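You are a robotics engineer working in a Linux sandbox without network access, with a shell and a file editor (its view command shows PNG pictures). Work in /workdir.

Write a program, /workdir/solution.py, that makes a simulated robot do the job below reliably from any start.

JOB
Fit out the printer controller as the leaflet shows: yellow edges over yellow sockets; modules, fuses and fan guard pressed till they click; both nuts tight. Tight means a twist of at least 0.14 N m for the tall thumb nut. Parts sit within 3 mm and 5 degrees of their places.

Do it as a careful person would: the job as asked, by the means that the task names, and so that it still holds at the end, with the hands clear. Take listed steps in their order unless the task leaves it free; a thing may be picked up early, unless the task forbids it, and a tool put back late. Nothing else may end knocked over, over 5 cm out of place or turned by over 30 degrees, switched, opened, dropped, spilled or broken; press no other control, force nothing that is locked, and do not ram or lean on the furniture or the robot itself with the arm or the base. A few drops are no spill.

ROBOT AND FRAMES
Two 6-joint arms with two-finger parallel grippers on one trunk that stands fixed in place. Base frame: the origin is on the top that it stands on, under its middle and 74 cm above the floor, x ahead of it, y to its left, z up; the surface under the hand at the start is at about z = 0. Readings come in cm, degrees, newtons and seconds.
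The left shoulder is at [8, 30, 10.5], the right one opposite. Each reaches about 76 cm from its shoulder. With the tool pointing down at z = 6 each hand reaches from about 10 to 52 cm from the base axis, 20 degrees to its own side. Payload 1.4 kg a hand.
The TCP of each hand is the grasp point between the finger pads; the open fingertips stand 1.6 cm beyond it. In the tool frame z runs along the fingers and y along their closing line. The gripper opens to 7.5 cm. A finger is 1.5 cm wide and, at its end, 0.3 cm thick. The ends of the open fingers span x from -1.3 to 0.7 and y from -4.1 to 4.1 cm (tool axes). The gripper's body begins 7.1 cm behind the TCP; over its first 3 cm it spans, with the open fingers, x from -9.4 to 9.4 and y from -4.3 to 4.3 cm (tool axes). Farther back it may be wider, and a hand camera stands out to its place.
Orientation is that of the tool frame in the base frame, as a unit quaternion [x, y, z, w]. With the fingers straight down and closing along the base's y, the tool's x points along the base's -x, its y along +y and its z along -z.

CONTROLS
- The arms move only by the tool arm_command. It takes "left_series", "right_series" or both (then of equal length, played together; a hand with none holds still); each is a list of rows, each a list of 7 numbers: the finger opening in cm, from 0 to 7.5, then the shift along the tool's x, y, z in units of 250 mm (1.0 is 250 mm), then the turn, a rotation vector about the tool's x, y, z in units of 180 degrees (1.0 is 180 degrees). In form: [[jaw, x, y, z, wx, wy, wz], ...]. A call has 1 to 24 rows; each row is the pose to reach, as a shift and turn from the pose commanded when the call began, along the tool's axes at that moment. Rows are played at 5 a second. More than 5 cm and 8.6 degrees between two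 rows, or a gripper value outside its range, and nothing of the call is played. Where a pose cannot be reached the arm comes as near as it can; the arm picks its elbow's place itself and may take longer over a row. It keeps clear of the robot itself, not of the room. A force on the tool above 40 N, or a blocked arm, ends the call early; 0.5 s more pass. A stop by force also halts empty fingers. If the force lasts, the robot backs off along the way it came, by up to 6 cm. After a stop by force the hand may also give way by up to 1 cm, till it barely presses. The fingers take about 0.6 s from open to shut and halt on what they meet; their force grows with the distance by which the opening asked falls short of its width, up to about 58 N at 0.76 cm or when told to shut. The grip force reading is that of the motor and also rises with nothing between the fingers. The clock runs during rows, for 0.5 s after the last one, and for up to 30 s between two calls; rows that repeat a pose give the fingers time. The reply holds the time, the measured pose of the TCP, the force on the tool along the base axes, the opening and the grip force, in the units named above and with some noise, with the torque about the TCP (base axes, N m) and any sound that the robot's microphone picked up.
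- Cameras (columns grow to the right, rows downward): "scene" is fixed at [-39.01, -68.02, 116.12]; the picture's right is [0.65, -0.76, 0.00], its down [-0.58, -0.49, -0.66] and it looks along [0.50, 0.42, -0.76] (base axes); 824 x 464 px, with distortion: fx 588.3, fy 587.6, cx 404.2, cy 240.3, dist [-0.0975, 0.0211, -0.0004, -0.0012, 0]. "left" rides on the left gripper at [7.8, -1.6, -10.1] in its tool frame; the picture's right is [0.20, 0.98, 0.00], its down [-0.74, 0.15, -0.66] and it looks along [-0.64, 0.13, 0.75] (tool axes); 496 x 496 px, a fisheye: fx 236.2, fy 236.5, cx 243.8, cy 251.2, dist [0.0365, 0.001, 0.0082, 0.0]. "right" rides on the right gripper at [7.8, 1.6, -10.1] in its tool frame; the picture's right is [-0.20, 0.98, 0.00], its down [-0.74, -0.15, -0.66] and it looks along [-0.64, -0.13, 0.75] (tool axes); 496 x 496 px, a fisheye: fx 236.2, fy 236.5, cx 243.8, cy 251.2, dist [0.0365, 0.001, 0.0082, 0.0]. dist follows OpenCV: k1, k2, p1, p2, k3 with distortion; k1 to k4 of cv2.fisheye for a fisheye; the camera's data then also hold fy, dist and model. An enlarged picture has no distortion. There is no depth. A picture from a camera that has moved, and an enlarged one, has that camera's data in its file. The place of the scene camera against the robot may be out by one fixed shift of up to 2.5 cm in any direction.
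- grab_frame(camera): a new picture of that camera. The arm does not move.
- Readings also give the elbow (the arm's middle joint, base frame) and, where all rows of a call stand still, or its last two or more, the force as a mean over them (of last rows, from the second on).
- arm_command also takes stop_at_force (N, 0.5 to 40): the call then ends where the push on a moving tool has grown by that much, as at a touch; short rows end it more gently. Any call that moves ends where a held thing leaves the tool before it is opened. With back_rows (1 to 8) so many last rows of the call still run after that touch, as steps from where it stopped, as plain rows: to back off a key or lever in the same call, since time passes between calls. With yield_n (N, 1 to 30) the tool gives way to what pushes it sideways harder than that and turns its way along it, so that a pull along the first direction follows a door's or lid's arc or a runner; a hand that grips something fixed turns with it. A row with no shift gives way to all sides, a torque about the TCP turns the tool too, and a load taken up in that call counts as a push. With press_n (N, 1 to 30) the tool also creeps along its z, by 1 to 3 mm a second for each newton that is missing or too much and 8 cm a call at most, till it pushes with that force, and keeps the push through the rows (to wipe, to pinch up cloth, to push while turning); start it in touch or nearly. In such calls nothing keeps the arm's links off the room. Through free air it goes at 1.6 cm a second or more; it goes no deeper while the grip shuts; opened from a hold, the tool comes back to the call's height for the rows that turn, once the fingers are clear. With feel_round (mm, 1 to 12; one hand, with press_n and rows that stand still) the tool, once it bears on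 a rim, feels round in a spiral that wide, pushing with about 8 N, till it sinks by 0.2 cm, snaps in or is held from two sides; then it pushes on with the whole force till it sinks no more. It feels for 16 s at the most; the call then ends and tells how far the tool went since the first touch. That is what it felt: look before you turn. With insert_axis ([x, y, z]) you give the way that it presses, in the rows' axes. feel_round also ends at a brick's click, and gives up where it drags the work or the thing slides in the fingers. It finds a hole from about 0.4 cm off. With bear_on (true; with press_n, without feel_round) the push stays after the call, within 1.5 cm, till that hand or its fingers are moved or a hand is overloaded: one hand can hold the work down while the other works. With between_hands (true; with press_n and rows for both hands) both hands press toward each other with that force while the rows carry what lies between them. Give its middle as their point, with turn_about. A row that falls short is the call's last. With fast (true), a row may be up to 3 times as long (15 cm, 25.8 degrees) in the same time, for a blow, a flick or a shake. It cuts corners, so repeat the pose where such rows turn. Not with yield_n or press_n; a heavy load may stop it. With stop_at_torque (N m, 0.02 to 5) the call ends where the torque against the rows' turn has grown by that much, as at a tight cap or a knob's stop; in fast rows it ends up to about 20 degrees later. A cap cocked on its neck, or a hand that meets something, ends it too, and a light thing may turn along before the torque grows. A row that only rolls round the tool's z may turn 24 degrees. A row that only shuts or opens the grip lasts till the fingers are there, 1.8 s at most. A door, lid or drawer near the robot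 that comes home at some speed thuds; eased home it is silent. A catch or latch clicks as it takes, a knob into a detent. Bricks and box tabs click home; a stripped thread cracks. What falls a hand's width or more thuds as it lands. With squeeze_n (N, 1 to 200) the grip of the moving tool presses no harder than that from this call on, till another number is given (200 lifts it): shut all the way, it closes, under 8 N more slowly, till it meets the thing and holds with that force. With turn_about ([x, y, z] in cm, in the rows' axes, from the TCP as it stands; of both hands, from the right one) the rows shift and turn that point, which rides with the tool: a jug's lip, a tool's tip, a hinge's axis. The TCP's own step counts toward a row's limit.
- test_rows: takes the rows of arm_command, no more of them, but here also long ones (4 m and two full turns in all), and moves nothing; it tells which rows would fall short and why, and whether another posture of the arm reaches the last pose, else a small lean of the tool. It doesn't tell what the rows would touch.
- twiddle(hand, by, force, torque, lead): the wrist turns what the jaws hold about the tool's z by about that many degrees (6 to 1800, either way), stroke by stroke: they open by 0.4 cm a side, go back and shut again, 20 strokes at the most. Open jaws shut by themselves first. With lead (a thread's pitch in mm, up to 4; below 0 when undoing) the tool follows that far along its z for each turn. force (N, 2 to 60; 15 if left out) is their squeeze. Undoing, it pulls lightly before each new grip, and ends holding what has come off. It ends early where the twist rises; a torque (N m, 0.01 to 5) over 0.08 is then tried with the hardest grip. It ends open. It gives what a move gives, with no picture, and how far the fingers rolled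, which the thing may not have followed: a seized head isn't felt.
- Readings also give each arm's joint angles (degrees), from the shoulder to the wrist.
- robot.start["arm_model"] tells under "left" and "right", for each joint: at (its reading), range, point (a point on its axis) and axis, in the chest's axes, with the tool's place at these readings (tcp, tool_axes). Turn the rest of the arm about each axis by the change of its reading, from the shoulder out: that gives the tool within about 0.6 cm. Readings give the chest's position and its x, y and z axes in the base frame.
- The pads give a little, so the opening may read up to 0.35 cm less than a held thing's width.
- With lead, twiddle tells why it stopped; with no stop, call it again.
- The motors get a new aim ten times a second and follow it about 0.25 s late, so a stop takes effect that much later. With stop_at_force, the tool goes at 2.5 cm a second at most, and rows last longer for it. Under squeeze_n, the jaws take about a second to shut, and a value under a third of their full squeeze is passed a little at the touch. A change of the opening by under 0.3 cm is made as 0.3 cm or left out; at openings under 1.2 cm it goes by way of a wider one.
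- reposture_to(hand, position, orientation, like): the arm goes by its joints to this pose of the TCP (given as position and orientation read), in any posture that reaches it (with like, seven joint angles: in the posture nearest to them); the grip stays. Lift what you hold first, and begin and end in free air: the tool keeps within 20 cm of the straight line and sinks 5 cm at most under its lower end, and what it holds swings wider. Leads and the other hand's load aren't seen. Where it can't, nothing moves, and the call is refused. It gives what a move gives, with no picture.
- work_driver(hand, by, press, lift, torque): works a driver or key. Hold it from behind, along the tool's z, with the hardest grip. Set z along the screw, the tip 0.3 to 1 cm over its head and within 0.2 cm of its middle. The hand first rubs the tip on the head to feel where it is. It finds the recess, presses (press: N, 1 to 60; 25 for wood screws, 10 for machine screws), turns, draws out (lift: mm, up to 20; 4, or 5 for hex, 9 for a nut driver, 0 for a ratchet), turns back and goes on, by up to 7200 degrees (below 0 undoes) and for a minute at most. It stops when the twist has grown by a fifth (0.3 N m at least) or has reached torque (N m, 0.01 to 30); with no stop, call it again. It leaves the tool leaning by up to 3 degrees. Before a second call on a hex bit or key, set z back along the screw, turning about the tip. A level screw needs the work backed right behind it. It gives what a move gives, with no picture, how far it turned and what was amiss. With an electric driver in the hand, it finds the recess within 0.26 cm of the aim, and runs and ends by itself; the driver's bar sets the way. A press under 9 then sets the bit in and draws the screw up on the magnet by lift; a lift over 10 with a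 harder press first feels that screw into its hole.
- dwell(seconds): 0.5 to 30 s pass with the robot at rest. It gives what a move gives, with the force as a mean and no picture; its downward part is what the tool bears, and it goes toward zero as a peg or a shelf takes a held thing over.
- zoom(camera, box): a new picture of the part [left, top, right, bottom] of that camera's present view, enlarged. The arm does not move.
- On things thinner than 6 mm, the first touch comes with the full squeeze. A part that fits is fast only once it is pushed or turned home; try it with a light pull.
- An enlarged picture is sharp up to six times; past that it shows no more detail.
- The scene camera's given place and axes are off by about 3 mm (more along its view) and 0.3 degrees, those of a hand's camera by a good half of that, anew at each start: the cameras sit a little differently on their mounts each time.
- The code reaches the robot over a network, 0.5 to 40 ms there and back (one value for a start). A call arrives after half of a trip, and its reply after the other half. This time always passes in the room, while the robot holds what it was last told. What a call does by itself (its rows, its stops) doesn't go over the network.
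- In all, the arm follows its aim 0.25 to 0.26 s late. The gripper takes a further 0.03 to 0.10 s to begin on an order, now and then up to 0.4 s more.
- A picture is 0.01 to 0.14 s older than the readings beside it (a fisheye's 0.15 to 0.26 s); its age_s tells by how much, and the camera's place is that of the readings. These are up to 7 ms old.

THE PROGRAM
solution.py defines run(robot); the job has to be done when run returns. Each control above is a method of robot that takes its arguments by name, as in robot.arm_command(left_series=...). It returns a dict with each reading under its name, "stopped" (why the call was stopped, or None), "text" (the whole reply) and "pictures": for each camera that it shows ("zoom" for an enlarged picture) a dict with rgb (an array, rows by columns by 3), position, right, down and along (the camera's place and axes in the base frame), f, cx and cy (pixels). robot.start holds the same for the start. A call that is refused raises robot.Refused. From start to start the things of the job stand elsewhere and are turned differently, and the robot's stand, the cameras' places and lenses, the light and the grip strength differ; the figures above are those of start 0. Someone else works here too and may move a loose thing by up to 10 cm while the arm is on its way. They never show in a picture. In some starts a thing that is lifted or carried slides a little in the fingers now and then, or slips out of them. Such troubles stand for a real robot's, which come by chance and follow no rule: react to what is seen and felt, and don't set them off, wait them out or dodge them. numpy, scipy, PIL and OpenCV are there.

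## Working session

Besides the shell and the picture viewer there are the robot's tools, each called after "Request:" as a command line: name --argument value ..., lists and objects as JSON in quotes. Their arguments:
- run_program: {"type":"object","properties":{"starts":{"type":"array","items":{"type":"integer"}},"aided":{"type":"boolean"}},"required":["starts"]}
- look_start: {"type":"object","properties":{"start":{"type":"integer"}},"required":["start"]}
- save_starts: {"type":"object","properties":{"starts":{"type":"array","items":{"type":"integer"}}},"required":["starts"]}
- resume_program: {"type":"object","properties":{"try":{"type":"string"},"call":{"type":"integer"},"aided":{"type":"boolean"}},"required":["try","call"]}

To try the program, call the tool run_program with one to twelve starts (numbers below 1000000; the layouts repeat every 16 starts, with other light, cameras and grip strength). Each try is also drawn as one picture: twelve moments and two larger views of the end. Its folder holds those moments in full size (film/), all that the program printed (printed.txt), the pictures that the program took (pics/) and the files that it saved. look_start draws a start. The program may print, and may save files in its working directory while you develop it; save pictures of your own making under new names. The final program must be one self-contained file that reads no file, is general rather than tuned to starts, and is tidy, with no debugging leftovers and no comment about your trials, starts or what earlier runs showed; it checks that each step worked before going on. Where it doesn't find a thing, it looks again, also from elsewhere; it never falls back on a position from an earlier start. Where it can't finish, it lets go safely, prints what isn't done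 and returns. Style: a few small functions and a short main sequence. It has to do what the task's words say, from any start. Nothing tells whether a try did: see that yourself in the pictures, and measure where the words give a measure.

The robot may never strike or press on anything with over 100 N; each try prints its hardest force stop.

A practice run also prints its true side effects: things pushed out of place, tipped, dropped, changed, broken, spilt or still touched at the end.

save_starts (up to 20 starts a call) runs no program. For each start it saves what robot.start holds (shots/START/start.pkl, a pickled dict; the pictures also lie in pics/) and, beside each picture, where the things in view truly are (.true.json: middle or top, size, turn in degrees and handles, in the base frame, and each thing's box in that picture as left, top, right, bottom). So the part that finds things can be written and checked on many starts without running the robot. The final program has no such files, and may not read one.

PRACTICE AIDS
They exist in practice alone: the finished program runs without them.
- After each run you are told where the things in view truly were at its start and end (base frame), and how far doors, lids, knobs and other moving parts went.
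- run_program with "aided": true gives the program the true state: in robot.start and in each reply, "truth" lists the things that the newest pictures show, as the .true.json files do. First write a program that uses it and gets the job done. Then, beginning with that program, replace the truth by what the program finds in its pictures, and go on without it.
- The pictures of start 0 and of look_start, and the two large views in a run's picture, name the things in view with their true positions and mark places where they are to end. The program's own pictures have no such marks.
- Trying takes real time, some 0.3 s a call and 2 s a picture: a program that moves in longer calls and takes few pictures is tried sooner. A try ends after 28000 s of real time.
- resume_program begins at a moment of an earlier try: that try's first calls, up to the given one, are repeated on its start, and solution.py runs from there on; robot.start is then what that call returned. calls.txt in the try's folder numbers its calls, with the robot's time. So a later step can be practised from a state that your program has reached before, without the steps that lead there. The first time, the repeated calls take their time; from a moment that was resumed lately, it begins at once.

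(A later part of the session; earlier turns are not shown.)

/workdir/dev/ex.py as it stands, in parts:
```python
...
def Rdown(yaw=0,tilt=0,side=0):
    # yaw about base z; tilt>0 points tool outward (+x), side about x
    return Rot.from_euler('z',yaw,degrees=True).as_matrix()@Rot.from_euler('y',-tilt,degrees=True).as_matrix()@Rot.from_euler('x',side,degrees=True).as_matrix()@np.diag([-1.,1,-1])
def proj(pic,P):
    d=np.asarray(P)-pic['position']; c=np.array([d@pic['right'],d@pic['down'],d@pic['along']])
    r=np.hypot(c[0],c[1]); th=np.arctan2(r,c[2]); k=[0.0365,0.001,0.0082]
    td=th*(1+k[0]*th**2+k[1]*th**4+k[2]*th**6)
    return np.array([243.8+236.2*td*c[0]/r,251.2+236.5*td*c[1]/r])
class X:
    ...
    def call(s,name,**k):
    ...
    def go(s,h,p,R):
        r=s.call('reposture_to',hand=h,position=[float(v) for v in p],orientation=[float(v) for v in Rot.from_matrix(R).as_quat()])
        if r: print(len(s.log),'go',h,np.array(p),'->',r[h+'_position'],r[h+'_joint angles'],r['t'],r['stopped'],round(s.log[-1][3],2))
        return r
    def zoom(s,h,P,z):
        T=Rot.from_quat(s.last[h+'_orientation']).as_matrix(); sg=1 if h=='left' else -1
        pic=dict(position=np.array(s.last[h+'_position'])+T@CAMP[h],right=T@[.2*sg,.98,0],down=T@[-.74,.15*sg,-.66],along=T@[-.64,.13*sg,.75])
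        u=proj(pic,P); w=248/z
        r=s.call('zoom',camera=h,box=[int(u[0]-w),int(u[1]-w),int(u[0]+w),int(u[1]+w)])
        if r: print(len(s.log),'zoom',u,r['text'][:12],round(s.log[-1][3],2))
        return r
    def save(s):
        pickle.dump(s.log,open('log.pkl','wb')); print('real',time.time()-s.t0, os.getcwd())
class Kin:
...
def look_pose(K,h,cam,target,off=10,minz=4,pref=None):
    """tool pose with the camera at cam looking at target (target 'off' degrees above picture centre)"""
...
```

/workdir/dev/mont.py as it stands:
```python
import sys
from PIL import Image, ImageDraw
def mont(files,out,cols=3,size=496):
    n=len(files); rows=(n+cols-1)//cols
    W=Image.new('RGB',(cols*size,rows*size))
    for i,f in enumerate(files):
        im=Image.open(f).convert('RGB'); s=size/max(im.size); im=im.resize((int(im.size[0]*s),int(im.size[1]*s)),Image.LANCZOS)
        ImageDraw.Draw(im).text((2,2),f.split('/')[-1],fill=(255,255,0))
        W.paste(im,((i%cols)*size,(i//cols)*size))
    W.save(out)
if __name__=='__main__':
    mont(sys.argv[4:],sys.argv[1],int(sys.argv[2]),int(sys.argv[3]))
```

Request:
run_program --starts '[0]'

```text
start 0: the program ran to its end; ended at 7 s after 19 calls; force stops 0; side effects: none; picture: runs/004_start0/film.png
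truly, at the start (base frame, cm): controller lid middle [48.5, -33.7, 3.1], turned 110.0 degrees; cooling fan middle [10.4, -6.1, 0.5], turned -170.0 degrees; axis driver middle [7.0, 6.8, 0.7], turned 106.0 degrees; axis driver middle [41.2, 8.3, 0.7], turned -105.0 degrees; axis driver middle [33.0, 45.3, 0.7], turned -69.0 degrees; feed driver middle [20.9, 34.7, 1.0], turned -177.0 degrees; heater relay middle [16.8, 3.7, 0.8], turned -5.0 degrees; heater relay middle [12.5, 10.3, 0.8], turned -154.0 degrees; radio module middle [33.5, 26.2, 1.4], turned 63.0 degrees; red fuse middle [31.4, 13.0, 0.4], turned -129.0 degrees; green fuse middle [43.6, 15.7, 0.2], turned -80.0 degrees; fan guard middle [23.1, -40.4, 0.4], turned -151.0 degrees; tall thumb nut middle [18.5, -1.9, 1.0], turned 164.0 degrees; tall thumb nut middle [31.3, -23.3, 1.0], turned 96.0 degrees; fuse holder middle [41.0, 27.0, 0.6], turned -90.0 degrees; parts pad middle [27.7, 26.6, 0.3], turned -96.0 degrees
truly, at the end (base frame, cm): controller lid middle [48.5, -33.7, 3.1], turned 110.0 degrees; cooling fan middle [10.4, -6.1, 0.5], turned -170.0 degrees; axis driver middle [7.0, 6.8, 0.7], turned 106.0 degrees; axis driver middle [41.2, 8.3, 0.7], turned -105.0 degrees; axis driver middle [33.0, 45.3, 0.7], turned -69.0 degrees; feed driver middle [20.9, 34.7, 1.0], turned -177.0 degrees; heater relay middle [16.8, 3.7, 0.8], turned -5.0 degrees; heater relay middle [12.5, 10.3, 0.8], turned -154.0 degrees; radio module middle [33.5, 26.2, 1.4], turned 63.0 degrees; red fuse middle [31.4, 13.0, 0.4], turned -129.0 degrees; green fuse middle [43.6, 15.7, 0.2], turned -80.0 degrees; fan guard middle [23.1, -40.4, 0.4], turned -151.0 degrees; tall thumb nut middle [18.5, -1.9, 1.0],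 turned 164.0 degrees; tall thumb nut middle [31.3, -23.3, 1.0], turned 96.0 degrees; leaflet middle [58.0, 6.8, 13.3], turned -96.0 degrees; fuse holder middle [41.0, 27.0, 0.6], turned -90.0 degrees
REFUSED reposture_to it found no way there; nothing moved
1 go left [37.664  9.471 27.156] -> [37.72, 10.07, 26.44] [14.4, 14.1, 0.0, 66.2, 80.2, 36.1, -51.9] 1.4 None 1.05
2 zoom [226.868 211.044] 1.76 times;  1.72
3 zoom [229.245 170.486] 5.24 times;  0.71
4 go left [41.756 10.596 17.941] -> [41.28, 10.97, 17.38] [6.0, 24.1, 0.0, 83.9, 76.5, 12.9, -94.5] 2.5 None 0.72
5 zoom [239.435 210.431] 1.76 times;  0.9
6 zoom [234.148 171.632] 5.28 times;  1.05
7 go left [34.56   5.14  16.885] -> [34.32, 5.24, 16.01] [17.6, -4.6, 0.0, 142.1, -37.8, 26.0, 2.0] 4.1 None 1.12
8 zoom [237.937 210.26 ] 1.77 times;  1.05
9 zoom [240.793 168.525] 5.26 times;  0.85
11 zoom [241.064 159.821] 5.06 times;  1.35
REFUSED zoom 603 is not a number from 0 to 496
REFUSED reposture_to it found no way there; nothing moved
12 zoom [241.064 159.821] 5.06 times;  0.79
13 zoom [238.495 202.421] 1.73 times;  0.79
15 zoom [241.047 159.916] 5.06 times;  0.77
REFUSED zoom 603 is not a number from 0 to 496
real 15.423786401748657 /workdir/runs/004_start0
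```

```bash
cd /workdir; python3 dev/mont.py pics/m.png 4 420 runs/004_start0/pics/*_zoom.png
```

```text
(no output)
```

View /workdir/pics/m.png

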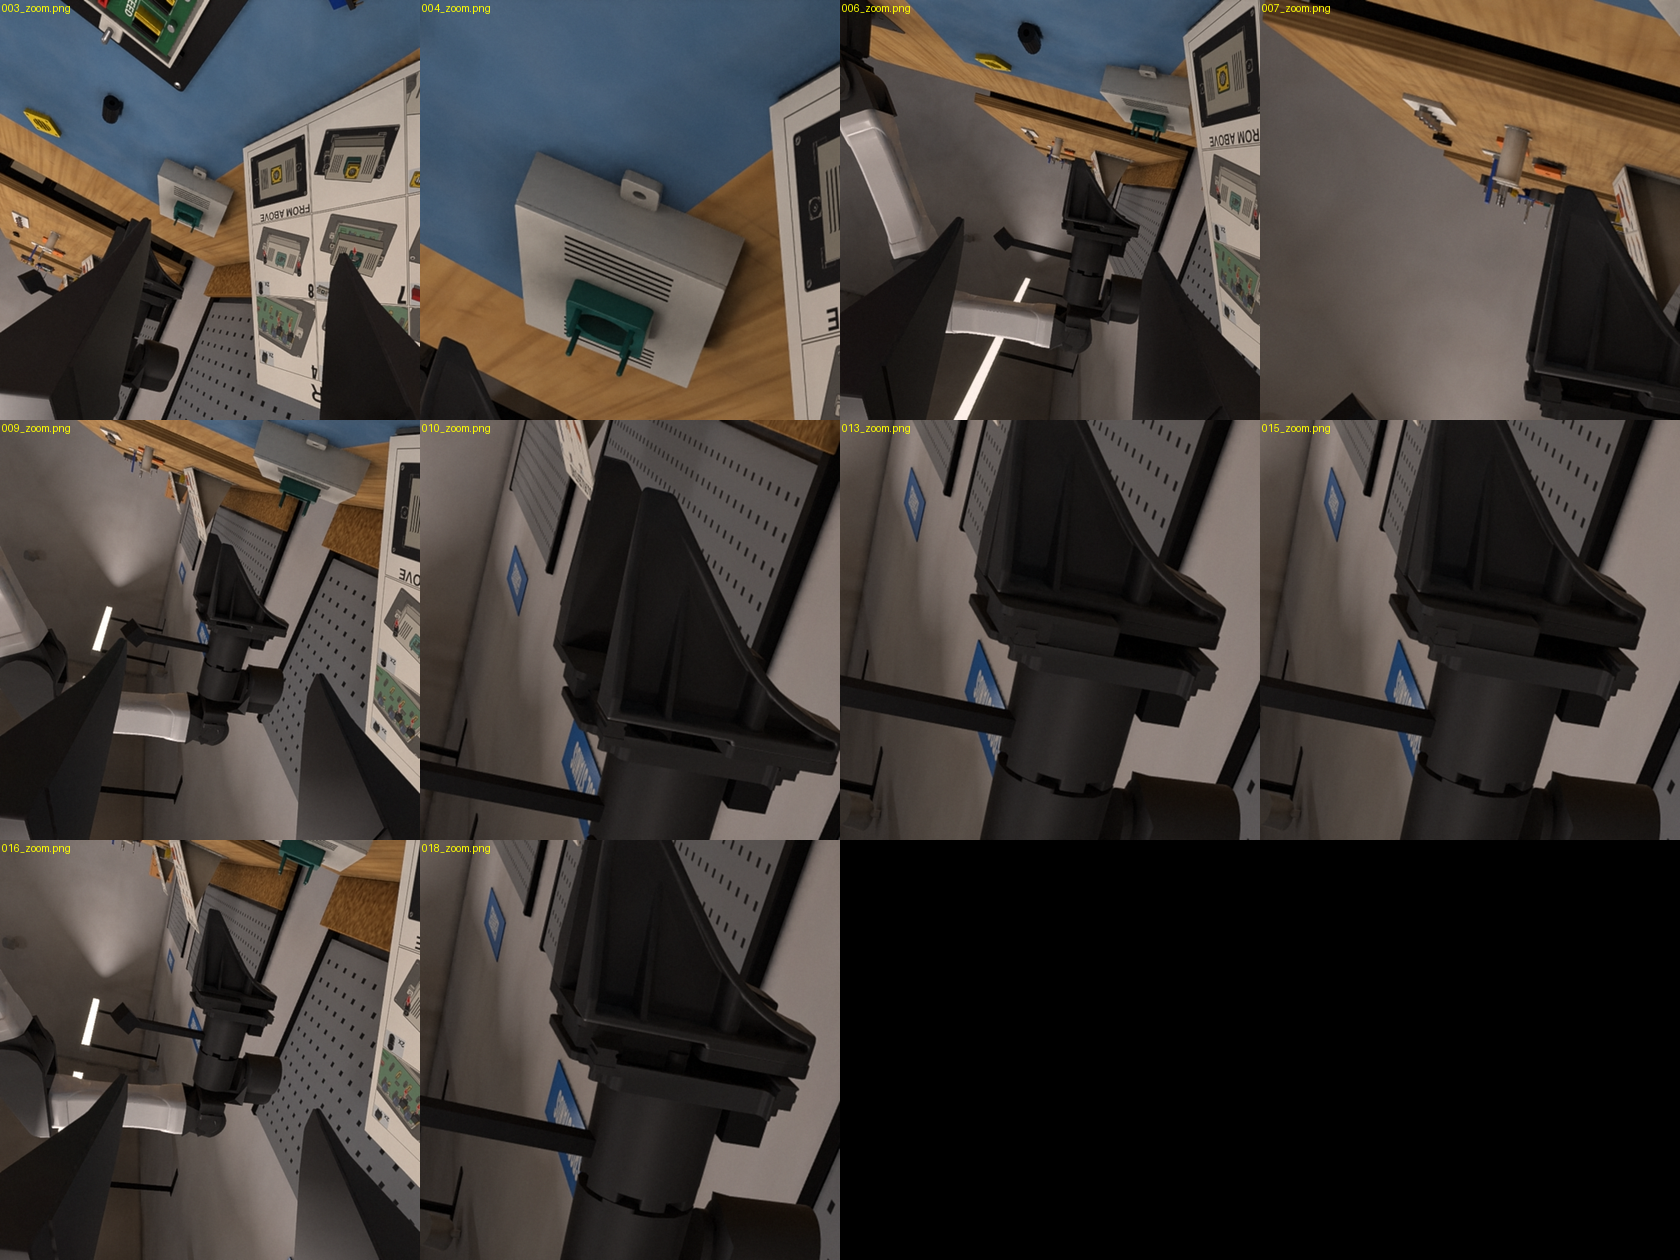

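```bash
cd /workdir; cat >> dev/ex.py <<'E'
import json, cv2
def load(path):
    p=json.load(open(path[:-4]+'.json')); p={k:(np.array(v) if isinstance(v,list) else v) for k,v in p.items()}
    p['rgb']=cv2.imread(path)[:,:,::-1].copy(); return p
def pinproj(p,P):
    d=np.asarray(P,float)-p['position']; z=d@p['along']
    return np.stack([p['cx']+p['f']*(d@p['right'])/z,p['cy']+p['f']*(d@p['down'])/z],-1)
def rectify(p,o,u,v,ur,vr,s=40,grid=1,gamma=.6):
    U,V=np.meshgrid(np.arange(ur[0],ur[1],1/s),np.arange(vr[0],vr[1],1/s))
    px=pinproj(p,o+U[...,None]*u+V[...,None]*v).astype(np.float32)
    im=cv2.remap(p['rgb'],px[...,0],px[...,1],cv2.INTER_CUBIC); im=(255*(im/255)**gamma).astype(np.uint8)
    if grid:
        for a in np.arange(np.ceil(ur[0]),ur[1],grid):
            x=int(round((a-ur[0])*s)); im[::3,x]=(255,255,0); cv2.putText(im,'%g'%a,(x+2,12),0,.4,(255,0,0))
        for a in np.arange(np.ceil(vr[0]),vr[1],grid):
            y=int(round((a-vr[0])*s)); im[y,::3]=(255,255,0); cv2.putText(im,'%g'%a,(2,y-2),0,.4,(255,0,0))
    return im
def show(ims,name='m'):
    H=max(i.shape[0] for i in ims); cv2.imwrite(f'/workdir/pics/{name}.png',np.hstack([np.pad(i,((0,H-i.shape[0]),(0,4),(0,0))) for i in ims])[:,:,::-1])
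E
python3 - <<'E'
import sys; sys.path.insert(0,'dev')
from ex import *
log=pickle.load(open('runs/004_start0/log.pkl','rb'))
d=log[0][2]; R=Rot.from_quat(d['right_orientation']).as_matrix(); o=np.array(d['right_position'])
ims=[]
p=load('runs/004_start0/pics/010_zoom.png')
ims.append(rectify(p,o+R[:,1]*3.9,R[:,0],R[:,2],(-12,4),(-15,5),40))
p=load('runs/004_start0/pics/009_zoom.png')
ims.append(rectify(p,o+R[:,1]*1,R[:,0],R[:,2],(-16,14),(-28,5),24,2))
show(ims)
E
```

```text
(no output)
```

View /workdir/pics/m.png

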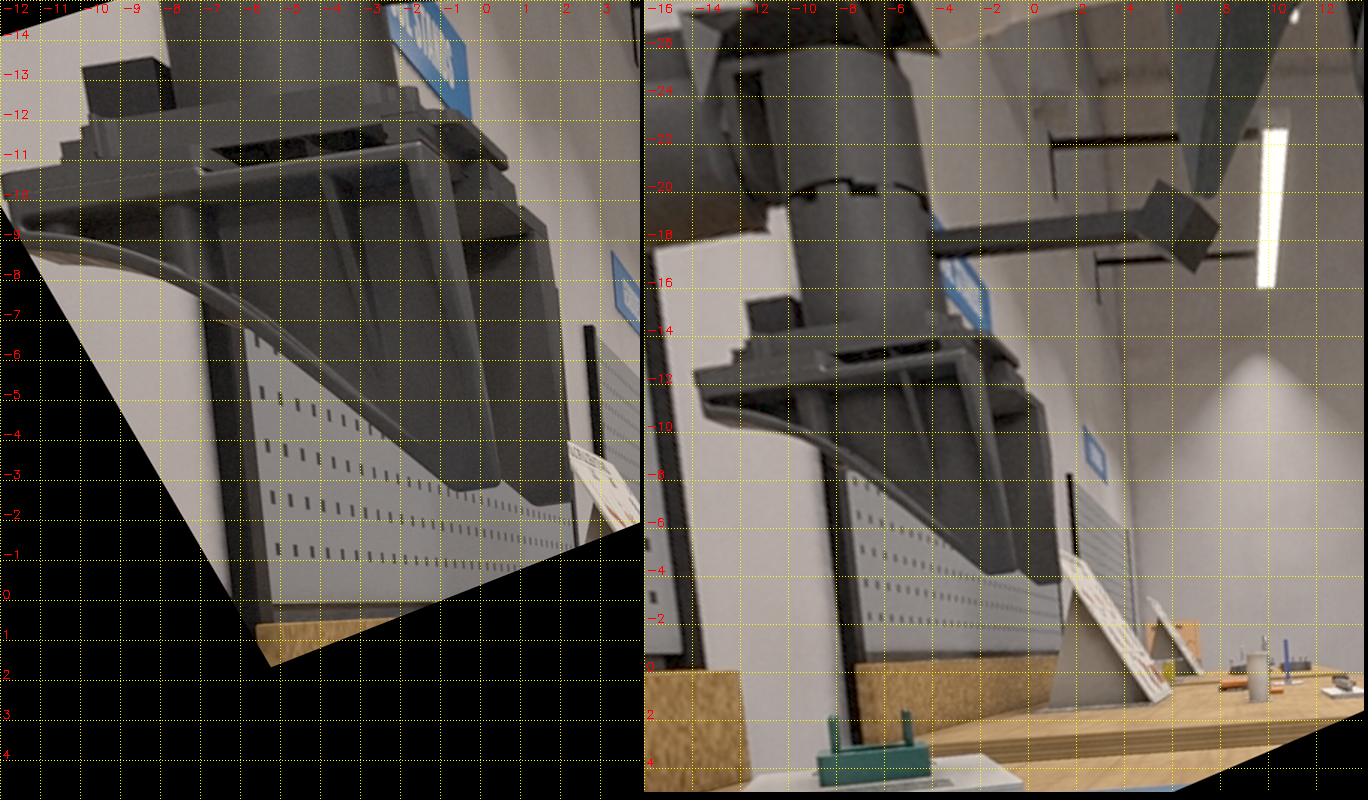

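```bash
cd /workdir; cat >> dev/ex.py <<'E'
def look(x,K,h,target,az,el,dist,zooms,off=12,minz=3):
    d=np.array([np.cos(np.radians(el))*np.cos(np.radians(az)),np.cos(np.radians(el))*np.sin(np.radians(az)),np.sin(np.radians(el))])
    r=look_pose(K[h],h,np.array(target)+dist*d,target,off=off,minz=minz)
    if r is None: print('no pose',target,az,el); return
    if x.go(h,*r) is None: return
    x.call('dwell',seconds=0.5)
    for z in zooms: x.zoom(h,target,z)
E
cat > solution.py <<'E'
import sys; sys.path.insert(0,'/workdir/dev')
from ex import *
def run(robot):
    x=X(robot); K={h:Kin(robot.start,h) for h in ('left','right')}
    for T in ([41.2,8.3,.7],[16.8,3.7,.8],[31.4,13,.4],[43.6,15.7,.2],[33.5,26.2,1.4],[20.9,34.7,1],[33,45.3,.7]):
        for az,el in ((180,88),(140,45),(220,45),(60,50),(-60,50)):
            look(x,K,'left',T,az,el,19,[6],minz=4)
    x.go('left',[36,30,12],Rdown(0,0))
    for T in ([31.3,-23.3,1],[23.1,-40.4,.4],[10.4,-6.1,.5]):
        for az,el in ((180,88),(140,45),(220,45),(-90,45),(90,45)):
            look(x,K,'right',T,az,el,19,[5],minz=4)
    x.save()
E
```

```text
(no output)
```

Request:
run_program --starts '[0]'

```text
start 0: the program ran to its end; ended at 97 s after 124 calls; force stops 0; side effects: none; picture: runs/005_start0/film.png
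truly, at the start (base frame, cm): controller lid middle [48.5, -33.7, 3.1], turned 110.0 degrees; cooling fan middle [10.4, -6.1, 0.5], turned -170.0 degrees; axis driver middle [7.0, 6.8, 0.7], turned 106.0 degrees; axis driver middle [41.2, 8.3, 0.7], turned -105.0 degrees; axis driver middle [33.0, 45.3, 0.7], turned -69.0 degrees; feed driver middle [20.9, 34.7, 1.0], turned -177.0 degrees; heater relay middle [16.8, 3.7, 0.8], turned -5.0 degrees; heater relay middle [12.5, 10.3, 0.8], turned -154.0 degrees; radio module middle [33.5, 26.2, 1.4], turned 63.0 degrees; red fuse middle [31.4, 13.0, 0.4], turned -129.0 degrees; green fuse middle [43.6, 15.7, 0.2], turned -80.0 degrees; fan guard middle [23.1, -40.4, 0.4], turned -151.0 degrees; tall thumb nut middle [18.5, -1.9, 1.0], turned 164.0 degrees; tall thumb nut middle [31.3, -23.3, 1.0], turned 96.0 degrees; fuse holder middle [41.0, 27.0, 0.6], turned -90.0 degrees; parts pad middle [27.7, 26.6, 0.3], turned -96.0 degrees
truly, at the end (base frame, cm): controller lid middle [48.5, -33.7, 3.1], turned 110.0 degrees; cooling fan middle [10.4, -6.1, 0.5], turned -170.0 degrees; axis driver middle [7.0, 6.8, 0.7], turned 106.0 degrees; axis driver middle [41.2, 8.3, 0.7], turned -105.0 degrees; axis driver middle [33.0, 45.3, 0.7], turned -69.0 degrees; feed driver middle [20.9, 34.7, 1.0], turned -177.0 degrees; heater relay middle [16.8, 3.7, 0.8], turned -5.0 degrees; heater relay middle [12.5, 10.3, 0.8], turned -154.0 degrees; radio module middle [33.5, 26.2, 1.4], turned 63.0 degrees; red fuse middle [31.4, 13.0, 0.4], turned -129.0 degrees; green fuse middle [43.6, 15.7, 0.2], turned -80.0 degrees; fan guard middle [23.1, -40.4, 0.4], turned -151.0 degrees; tall thumb nut middle [18.5, -1.9, 1.0],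 turned 164.0 degrees; tall thumb nut middle [31.3, -23.3, 1.0], turned 96.0 degrees; fuse holder middle [41.0, 27.0, 0.6], turned -90.0 degrees; parts pad middle [27.7, 26.6, 0.3], turned -96.0 degrees
2 go left [30.707 43.349  6.602] -> [30.16, 42.94, 6.53] [-26.1, -1.0, 0.0, 118.6, 48.9, 92.8, -2.3] 67.4 None 0.76
84 zoom [245.109 203.212] 5.64 times;  0.71
no pose [33, 45.3, 0.7] 60 50
85 go left [34.838 43.401  6.776] -> [35.3, 43.49, 6.72] [-26.2, 23.6, 0.0, 89.3, 75.0, 100.7, 64.5] 69.6 None 1.03
87 zoom [245.639 202.596] 5.71 times;  0.84
88 go left [36 30 12] -> [35.99, 30.0, 11.77] [-0.2, 16.0, 0.0, 88.0, 76.3, 90.6, 3.4] 71.7 None 0.79
89 go right [ 32.709 -24.535   7.355] -> [32.88, -25.14, 7.18] [-1.4, 28.8, 0.0, 89.8, 82.9, 75.4, 18.2] 72.8 None 0.71
91 zoom [243.677 196.442] 4.59 times;  0.75
92 go right [ 29.385 -20.755   6.81 ] -> [28.46, -20.56, 6.82] [28.1, 7.4, 0.0, 110.5, 67.3, 107.2, 39.0] 74.9 None 0.64
94 zoom [244.662 204.401] 4.65 times;  0.84
95 go right [ 29.44  -25.97    6.772] -> [29.0, -26.39, 6.71] [0.9, -4.2, 0.0, 121.8, 56.6, 72.1, -26.3] 77.1 None 0.71
97 zoom [244.797 203.128] 4.68 times;  1.17
98 go right [ 32.056 -26.413   6.8  ] -> [32.33, -26.23, 6.73] [5.4, 9.0, 0.0, 107.6, 70.7, 71.3, -76.7] 79.1 None 0.66
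100 zoom [245.191 198.797] 4.66 times;  0.86
101 go right [ 32.03  -20.194   6.807] -> [31.97, -20.04, 6.82] [19.2, 18.3, 0.0, 97.5, 79.3, 101.7, 79.5] 81.9 None 1.15
103 zoom [242.162 202.98 ] 4.68 times;  0.88
104 go right [ 24.698 -41.333   6.762] -> [24.92, -41.5, 6.72] [-28.5, 24.1, 0.0, 98.7, 83.4, 91.0, -10.0] 84.3 None 0.94
106 zoom [246.137 197.086] 4.63 times;  0.65
REFUSED reposture_to it found no way there; nothing moved
107 go right [ 21.088 -42.758   6.256] -> [20.3, -42.44, 6.37] [-42.3, -8.9, 0.0, 126.1, 69.2, 74.0, -79.7] 86.5 None 0.74
109 zoom [242.923 203.627] 4.69 times;  0.93
no pose [23.1, -40.4, 0.4] -90 45
110 go right [ 23.133 -37.389   6.302] -> [22.91, -37.08, 6.32] [-20.7, -17.0, 0.0, 132.0, 60.4, 104.1, 53.1] 89.1 None 1.07
112 zoom [245.095 203.115] 4.68 times;  1.21
113 go right [11.897 -4.991  6.859] -> [12.15, -4.74, 6.58] [65.0, 27.8, 0.0, 93.1, 82.0, 77.2, 19.2] 92.1 None 1.24
115 zoom [243.308 198.086] 4.65 times;  0.96
REFUSED reposture_to it found no way there; nothing moved
116 go right [ 7.964 -7.89   6.396] -> [7.57, -8.7, 6.37] [89.4, -8.8, 0.0, 125.9, 56.8, 102.4, 31.2] 94.3 None 1.11
118 zoom [243.487 203.834] 4.65 times;  1.35
119 go right [10.815 -9.141  6.372] -> [11.03, -9.49, 6.38] [72.8, -15.4, 0.0, 131.1, 50.9, 81.8, -15.0] 96.3 None 0.84
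121 zoom [245.387 202.84 ] 4.68 times;  0.94
no pose [10.4, -6.1, 0.5] 90 45
real 112.543044090271 /workdir/runs/005_start0
```

```bash
cd /workdir; grep -v zoom runs/005_start0/printed.txt | cut -c1-60 | head -40; python3 - <<'E'
import sys,glob; sys.path.insert(0,'dev')
from mont import mont
f=sorted(glob.glob('runs/005_start0/pics/*_zoom.png')); print(len(f))
mont(f[:20],'pics/m.png',5,360); mont(f[20:],'pics/m2.png',6,300)
E
```

```text
1 go left [42.088 10.018  7.037] -> [41.88, 10.6, 6.84] [13.
4 go left [39.34  10.97   6.472] -> [38.46, 10.82, 6.47] [23
7 go left [38.907  6.349  6.602] -> [38.84, 5.87, 6.66] [36.
10 go left [42.57  10.383  6.839] -> [42.59, 10.64, 6.93] [2
no pose [41.2, 8.3, 0.7] -60 50
13 go left [18.621  3.598  7.17 ] -> [18.88, 3.76, 6.87] [49
16 go left [14.103  5.251  6.65 ] -> [13.31, 5.81, 6.51] [79
19 go left [14.716  1.462  6.678] -> [14.91, 1.37, 6.68] [72
22 go left [18.832  5.553  6.828] -> [18.77, 5.92, 6.75] [59
no pose [16.8, 3.7, 0.8] -60 50
25 go left [32.998 13.933  6.762] -> [33.38, 14.21, 6.45] [1
28 go left [29.388 15.358  6.256] -> [28.45, 15.45, 6.25] [2
31 go left [29.316 10.762  6.278] -> [29.28, 10.35, 6.29] [4
34 go left [33.096 14.944  6.503] -> [33.17, 15.13, 6.54] [3
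no pose [31.4, 13, 0.4] -60 50
37 go left [44.173 17.584  6.526] -> [43.92, 17.77, 6.61] [2
40 go left [41.588 18.058  6.056] -> [40.86, 17.73, 5.97] [1
43 go left [41.307 13.749  6.102] -> [41.19, 13.44, 6.16] [2
46 go left [44.97  17.783  6.339] -> [44.98, 18.01, 6.43] [1
no pose [43.6, 15.7, 0.2] -60 50
49 go left [34.67  27.699  7.747] -> [34.69, 28.06, 7.38] [-
52 go left [31.744 29.187  7.047] -> [31.0, 29.09, 7.16] [-9
55 go left [31.708 23.339  7.101] -> [31.63, 22.75, 6.93] [2
58 go left [35.532 28.053  7.428] -> [35.62, 28.39, 7.44] [7
61 go left [35.338 24.301  7.476] -> [35.0, 24.12, 7.59] [5.
64 go left [22.633 35.303  7.367] -> [22.81, 35.23, 7.25] [-
67 go left [19.04  37.37   6.772] -> [18.37, 37.26, 6.93] [-
REFUSED reposture_to it found no way there; nothing moved
70 go left [23.268 36.512  6.917] -> [23.46, 36.23, 6.73] [-
73 go left [23.076 32.871  6.985] -> [22.71, 32.73, 7.11] [-
76 go left [34.497 44.191  7.059] -> [34.54, 43.9, 6.95] [-1
79 go left [31.14  47.97   6.472] -> [30.44, 48.23, 6.42] [-
82 go left [30.707 43.349  6.602] -> [30.16, 42.94, 6.53] [-
no pose [33, 45.3, 0.7] 60 50
85 go left [34.838 43.401  6.776] -> [35.3, 43.49, 6.72] [-2
88 go left [36 30 12] -> [35.99, 30.0, 11.77] [-0.2, 16.0, 0
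89 go right [ 32.709 -24.535   7.355] -> [32.88, -25.14, 7.1
92 go right [ 29.385 -20.755   6.81 ] -> [28.46, -20.56, 6.8
95 go right [ 29.44  -25.97    6.772] -> [29.0, -26.39, 6.71
98 go right [ 32.056 -26.413   6.8  ] -> [32.33, -26.23, 6.7
40
```

View /workdir/pics/m.png

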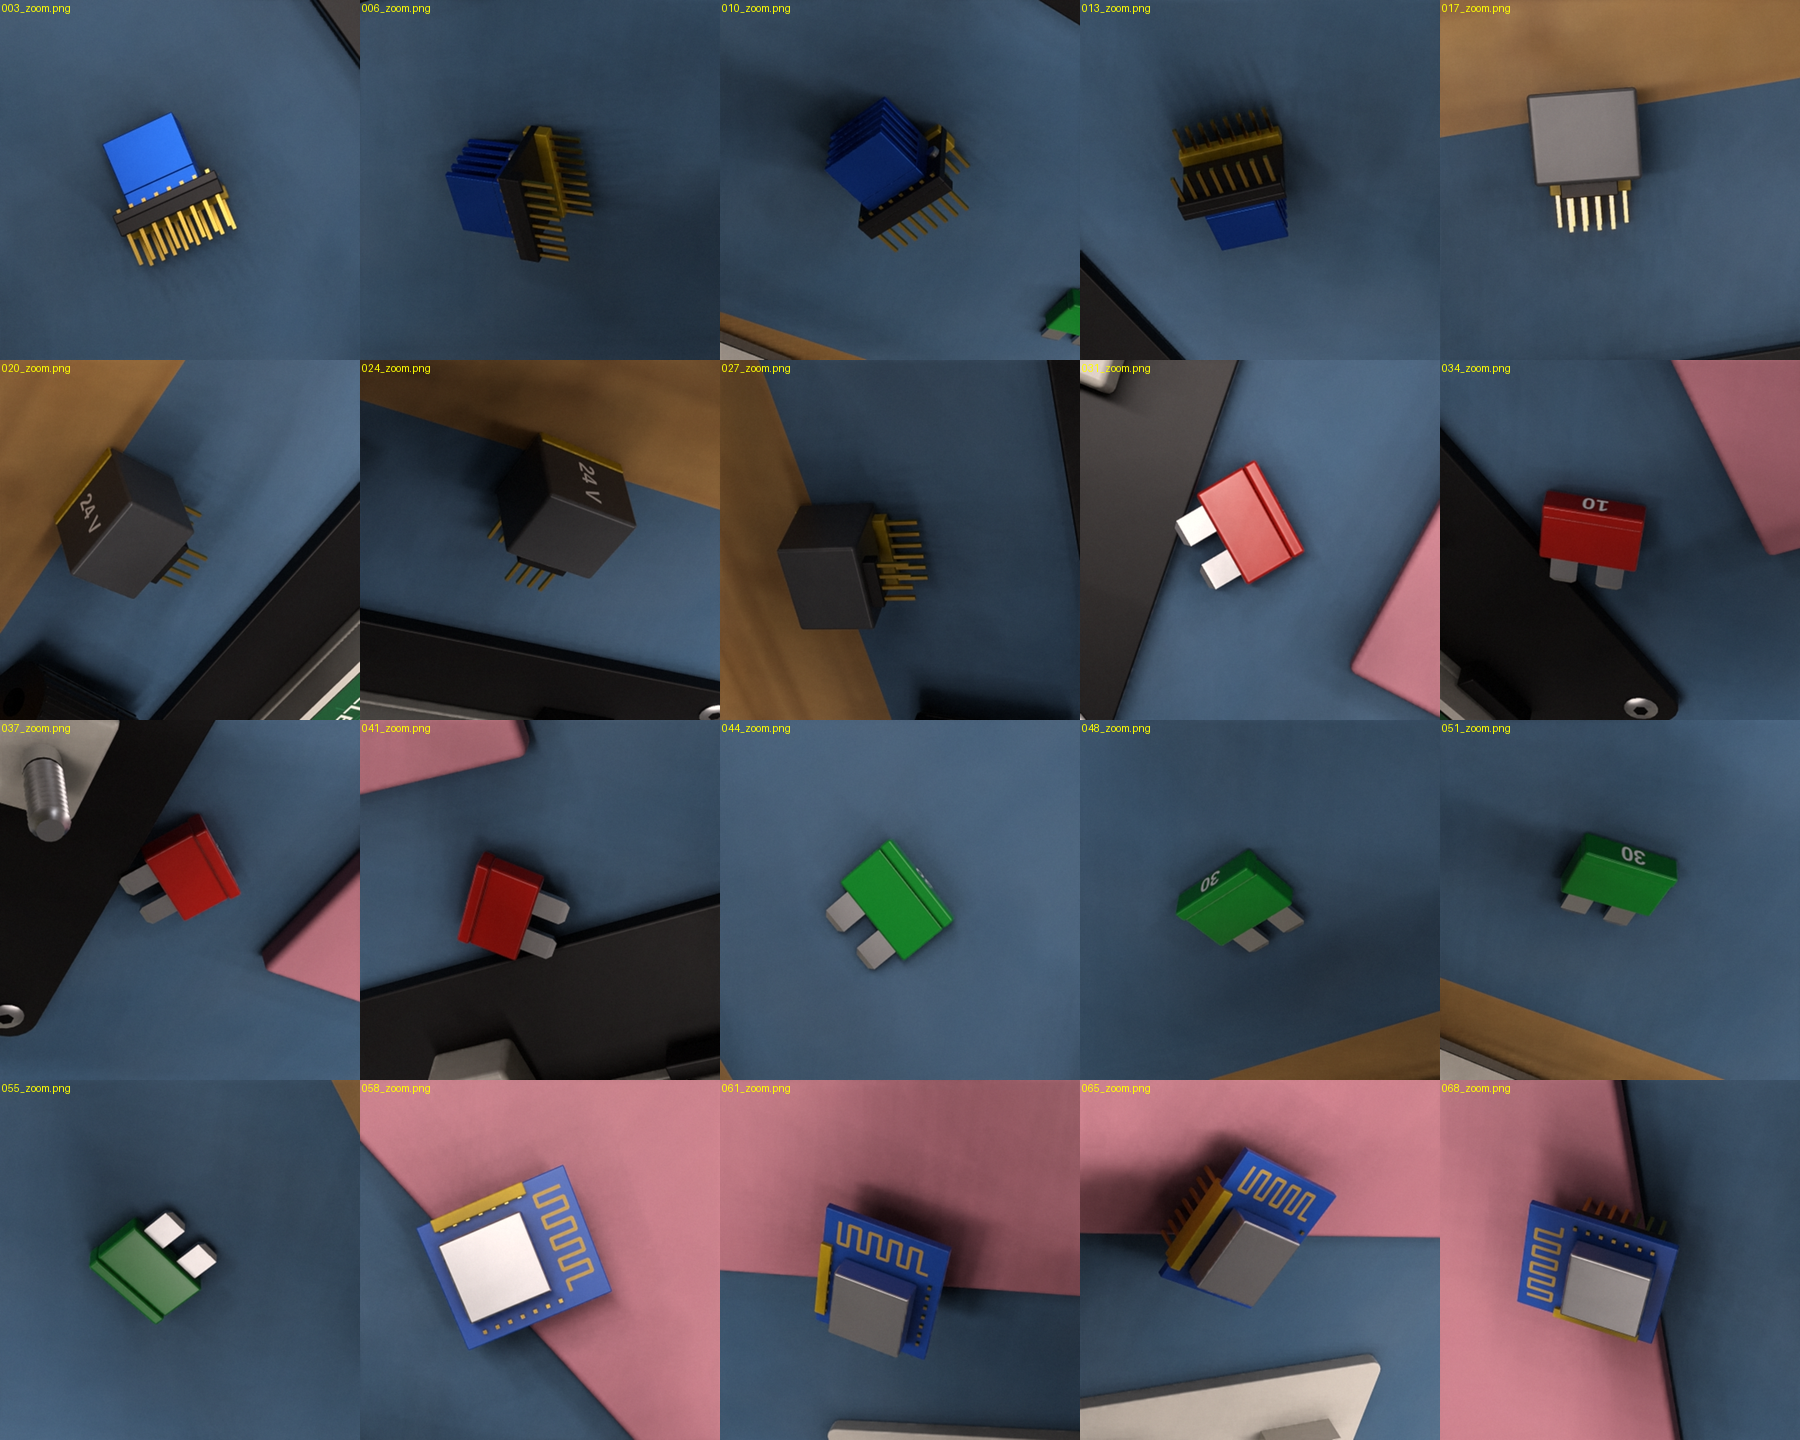

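View /workdir/pics/m2.png

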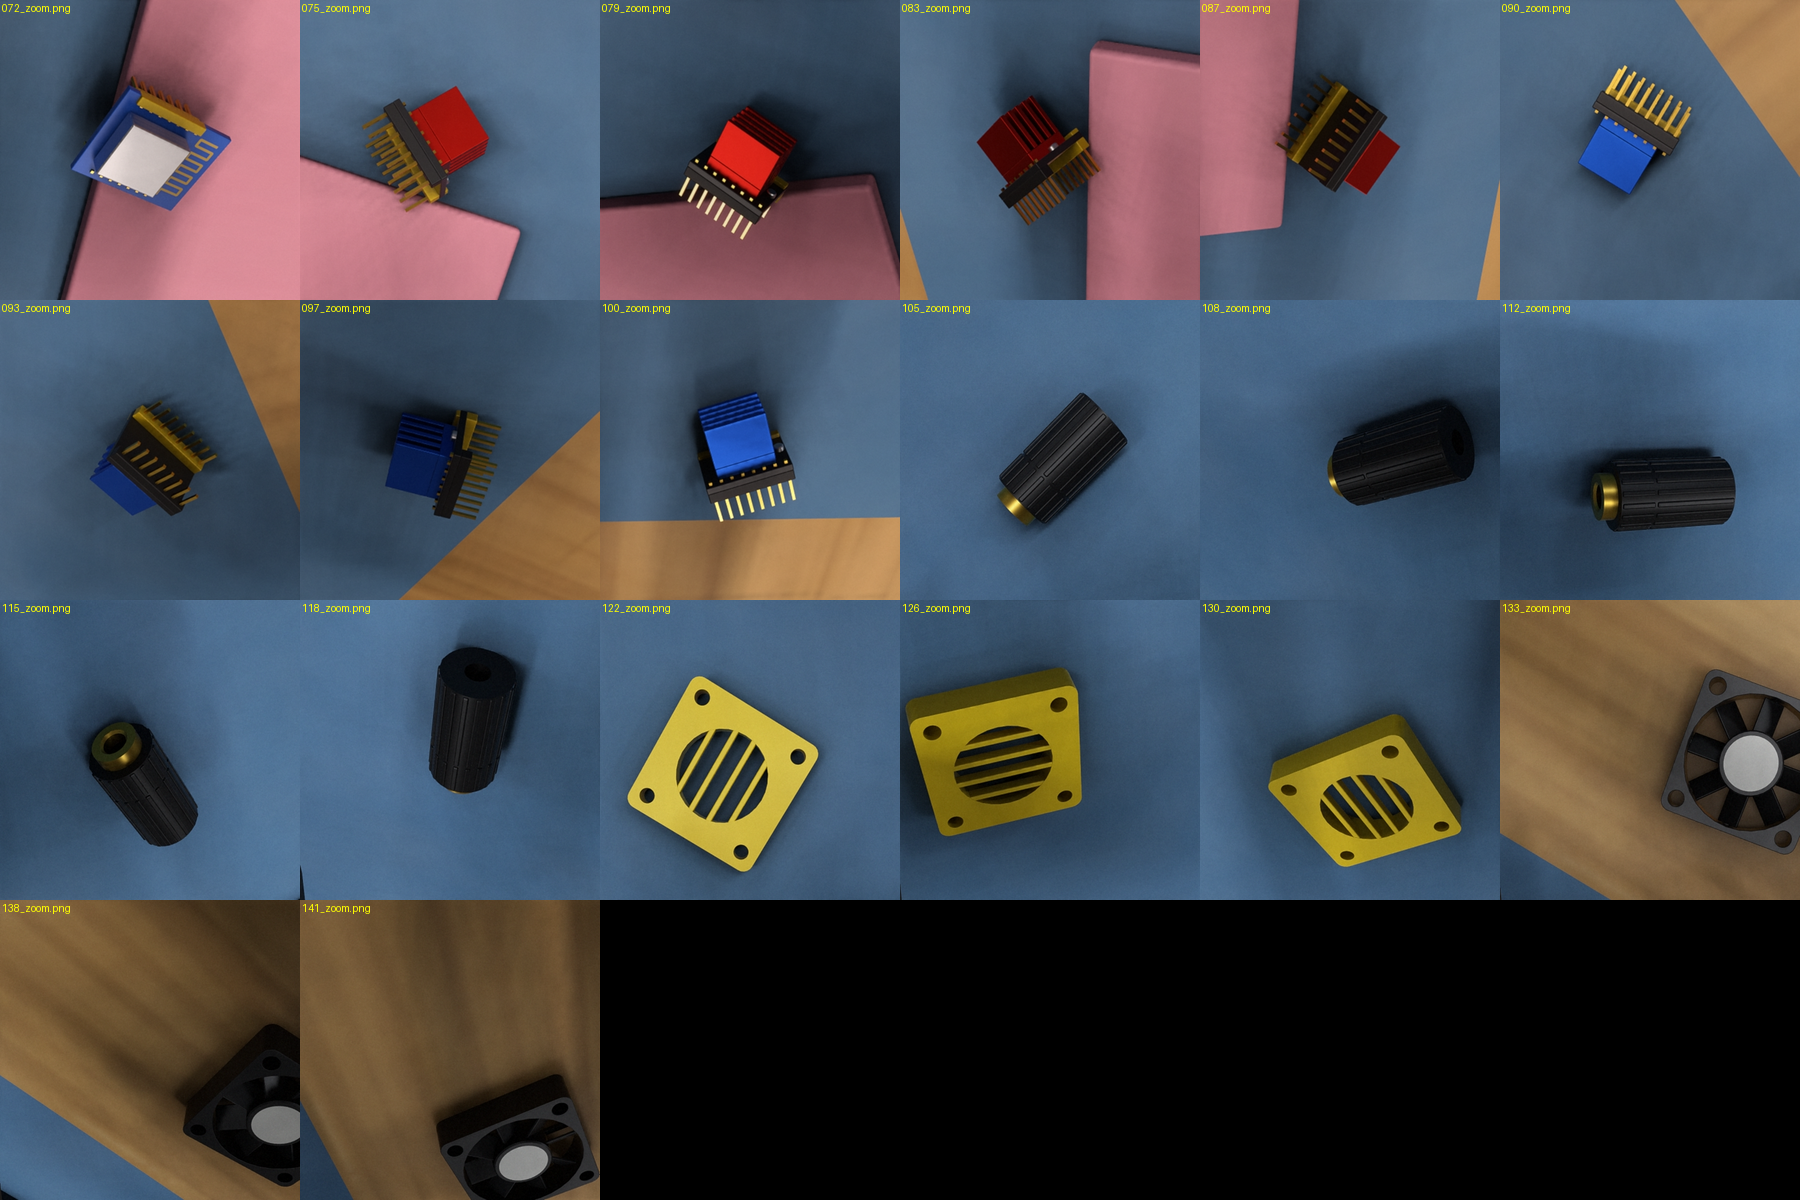

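```bash
cd /workdir; cat > solution.py <<'E'
import sys; sys.path.insert(0,'/workdir/dev')
from ex import *
def run(robot):
    x=X(robot); K={h:Kin(robot.start,h) for h in ('left','right')}
    B=np.array([29,0,1.])
    for az,el in ((180,89),(140,45),(220,45),(90,45),(180,40),(120,65)):
        look(x,K,'left',B,az,el,26,[1.9],minz=6,off=25)
        for d in ([2.5,4],[2.5,-4],[-2.5,4],[-2.5,-4]): x.zoom('left',B+[*d,0],4.5)
    x.go('left',[36,30,12],Rdown(0,0))
    for az,el in ((180,89),(-90,45),(220,45)):
        look(x,K,'right',B,az,el,26,[1.9],minz=6,off=25)
        for d in ([0,9],[0,-9]): x.zoom('right',B+[*d,0],4.5)
    L=np.array([48.5,-33.7,3.5])
    for az,el in ((180,80),(140,45),(220,45),(180,40),(100,45)):
        look(x,K,'right',L,az,el,24,[1.7,5],minz=9,off=25)
    x.save()
E
```

```text
(no output)
```

Request:
run_program --starts '[0]'

```text
start 0: the program ran to its end; ended at 33 s after 75 calls; force stops 0; side effects: none; picture: runs/006_start0/film.png
truly, at the start (base frame, cm): controller lid middle [48.5, -33.7, 3.1], turned 110.0 degrees; cooling fan middle [10.4, -6.1, 0.5], turned -170.0 degrees; axis driver middle [7.0, 6.8, 0.7], turned 106.0 degrees; axis driver middle [41.2, 8.3, 0.7], turned -105.0 degrees; axis driver middle [33.0, 45.3, 0.7], turned -69.0 degrees; feed driver middle [20.9, 34.7, 1.0], turned -177.0 degrees; heater relay middle [16.8, 3.7, 0.8], turned -5.0 degrees; heater relay middle [12.5, 10.3, 0.8], turned -154.0 degrees; radio module middle [33.5, 26.2, 1.4], turned 63.0 degrees; red fuse middle [31.4, 13.0, 0.4], turned -129.0 degrees; green fuse middle [43.6, 15.7, 0.2], turned -80.0 degrees; fan guard middle [23.1, -40.4, 0.4], turned -151.0 degrees; tall thumb nut middle [18.5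, -1.9, 1.0], turned 164.0 degrees; tall thumb nut middle [31.3, -23.3, 1.0], turned 96.0 degrees; fuse holder middle [41.0, 27.0, 0.6], turned -90.0 degrees; parts pad middle [27.7, 26.6, 0.3], turned -96.0 degrees
truly, at the end (base frame, cm): controller lid middle [48.5, -33.7, 3.1], turned 110.0 degrees; cooling fan middle [10.4, -6.1, 0.5], turned -170.0 degrees; axis driver middle [7.0, 6.8, 0.7], turned 106.0 degrees; axis driver middle [41.2, 8.3, 0.7], turned -105.0 degrees; axis driver middle [33.0, 45.3, 0.7], turned -69.0 degrees; feed driver middle [20.9, 34.7, 1.0], turned -177.0 degrees; heater relay middle [16.8, 3.7, 0.8], turned -5.0 degrees; heater relay middle [12.5, 10.3, 0.8], turned -154.0 degrees; radio module middle [33.5, 26.2, 1.4], turned 63.0 degrees; red fuse middle [31.4, 13.0, 0.4], turned -129.0 degrees; green fuse middle [43.6, 15.7, 0.2], turned -80.0 degrees; fan guard middle [23.1, -40.4, 0.4], turned -151.0 degrees; tall thumb nut middle [18.5, -1.9, 1.0], turned 164.0 degrees; tall thumb nut middle [31.3, -23.3, 1.0], turned 96.0 degrees; fuse holder middle [41.0, 27.0, 0.6], turned -90.0 degrees; parts pad middle [27.7, 26.6, 0.3], turned -96.0 degrees
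87
28 zoom [246.171 149.684] 1.18 times;  1.2
29 zoom [283.683 145.804] 3.39 times;  0.65
30 zoom [222.837 178.541] 3.90 times;  0.66
31 zoom [274.338 116.65 ] 3.01 times;  0.59
32 zoom [203.13  155.956] 3.50 times;  0.62
33 go left [30.128  3.241 15.498] -> [30.42, 3.71, 15.14] [42.5, 22.6, 0.0, 71.1, 78.7, 81.2, 4.3] 11.7 None 0.68
35 zoom [241.242 148.972] 1.17 times;  0.87
36 zoom [285.894 155.353] 3.51 times;  0.74
37 zoom [222.579 180.806] 3.92 times;  0.64
38 zoom [264.081 111.968] 2.96 times;  0.7
39 zoom [199.278 144.894] 3.32 times;  0.7
40 go left [36 30 12] -> [36.08, 29.81, 11.93] [0.1, 16.2, 0.0, 87.4, 76.7, 89.6, 0.7] 14.0 None 0.74
41 go right [31.388 -4.071 15.132] -> [31.28, -4.54, 14.86] [31.7, 19.8, 0.0, 79.7, 80.5, 75.1, 74.0] 15.6 None 0.87
43 zoom [246.549 144.365] 1.15 times;  0.77
44 zoom [295.117  76.478] 2.24 times;  0.64
45 zoom [202.455 212.814] 4.09 times;  0.71
46 go right [ 33.845 -10.089  10.834] -> [33.68, -10.31, 10.86] [15.1, 27.0, 0.0, 87.8, 72.8, 44.6, -0.8] 18.0 None 0.82
48 zoom [245.743 145.949] 1.16 times;  0.9
49 zoom [293.754 145.136] 3.33 times;  0.64
50 zoom [168.797 152.422] 3.24 times;  0.63
51 go right [23.739 -3.911 14.379] -> [23.02, -4.0, 14.28] [61.1, -5.4, 0.0, 107.0, 52.9, 98.7, 2.2] 20.3 None 1.33
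53 zoom [242.205 150.162] 1.18 times;  1.34
54 zoom [292.72 187.83] 3.87 times;  0.75
55 zoom [169.775 102.912] 2.48 times;  0.59
56 go right [ 45.264 -38.409  15.204] -> [45.29, -38.79, 15.08] [-25.7, 25.9, 0.0, 71.6, 76.0, 71.3, 64.5] 23.2 None 1.14
REFUSED zoom -3 is not a number from 0 to 496
58 zoom [243.466 142.607] 3.96 times;  1.03
59 go right [ 45.806 -28.192  14.99 ] -> [45.5, -27.37, 14.38] [13.4, 26.2, 0.0, 70.1, 72.1, 116.9, 13.7] 25.4 None 0.87
61 zoom [240.82  150.757] 0.49 times;  1.25
62 zoom [240.82  150.757] 4.07 times;  0.59
63 go right [ 45.314 -38.059  15.352] -> [45.19, -38.76, 15.0] [-17.7, 23.7, 0.0, 70.2, 73.2, 66.5, -49.3] 27.6 None 0.81
65 zoom [247.34  148.548] 0.49 times;  0.88
66 zoom [247.34  148.548] 4.00 times;  0.66
67 go right [ 42.356 -33.826  14.983] -> [41.6, -33.49, 14.6] [-5.9, -0.8, 0.0, 103.5, 46.0, 84.7, -17.6] 29.7 None 0.64
69 zoom [242.531 149.905] 0.49 times;  0.78
70 zoom [242.531 149.905] 4.06 times;  0.63
71 go right [ 46.022 -28.749  15.289] -> [46.28, -28.21, 15.26] [8.1, 21.7, 0.0, 72.6, 77.1, 118.1, 88.4] 32.2 None 0.79
73 zoom [243.562 148.88 ] 0.49 times;  0.85
74 zoom [243.562 148.88 ] 4.05 times;  0.72
real 57.76571178436279 /workdir/runs/006_start0
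```

```bash
cd /workdir; python3 - <<'E'
import sys,glob; sys.path.insert(0,'dev')
from mont import mont
f=sorted(glob.glob('runs/006_start0/pics/*_zoom.png')); print(len(f),[x[-12:-9] for x in f])
mont(f[:10]+f[-10:-4],'pics/m.png',4,420)
E
```

```text
47 ['003', '004', '005', '006', '007', '010', '011', '012', '014', '015', '016', '017', '018', '019', '022', '023', '024', '025', '026', '030', '031', '032', '033', '034', '037', '038', '039', '040', '041', '046', '047', '048', '051', '052', '053', '057', '058', '059', '062', '066', '067', '070', '071', '074', '075', '079', '080']
```

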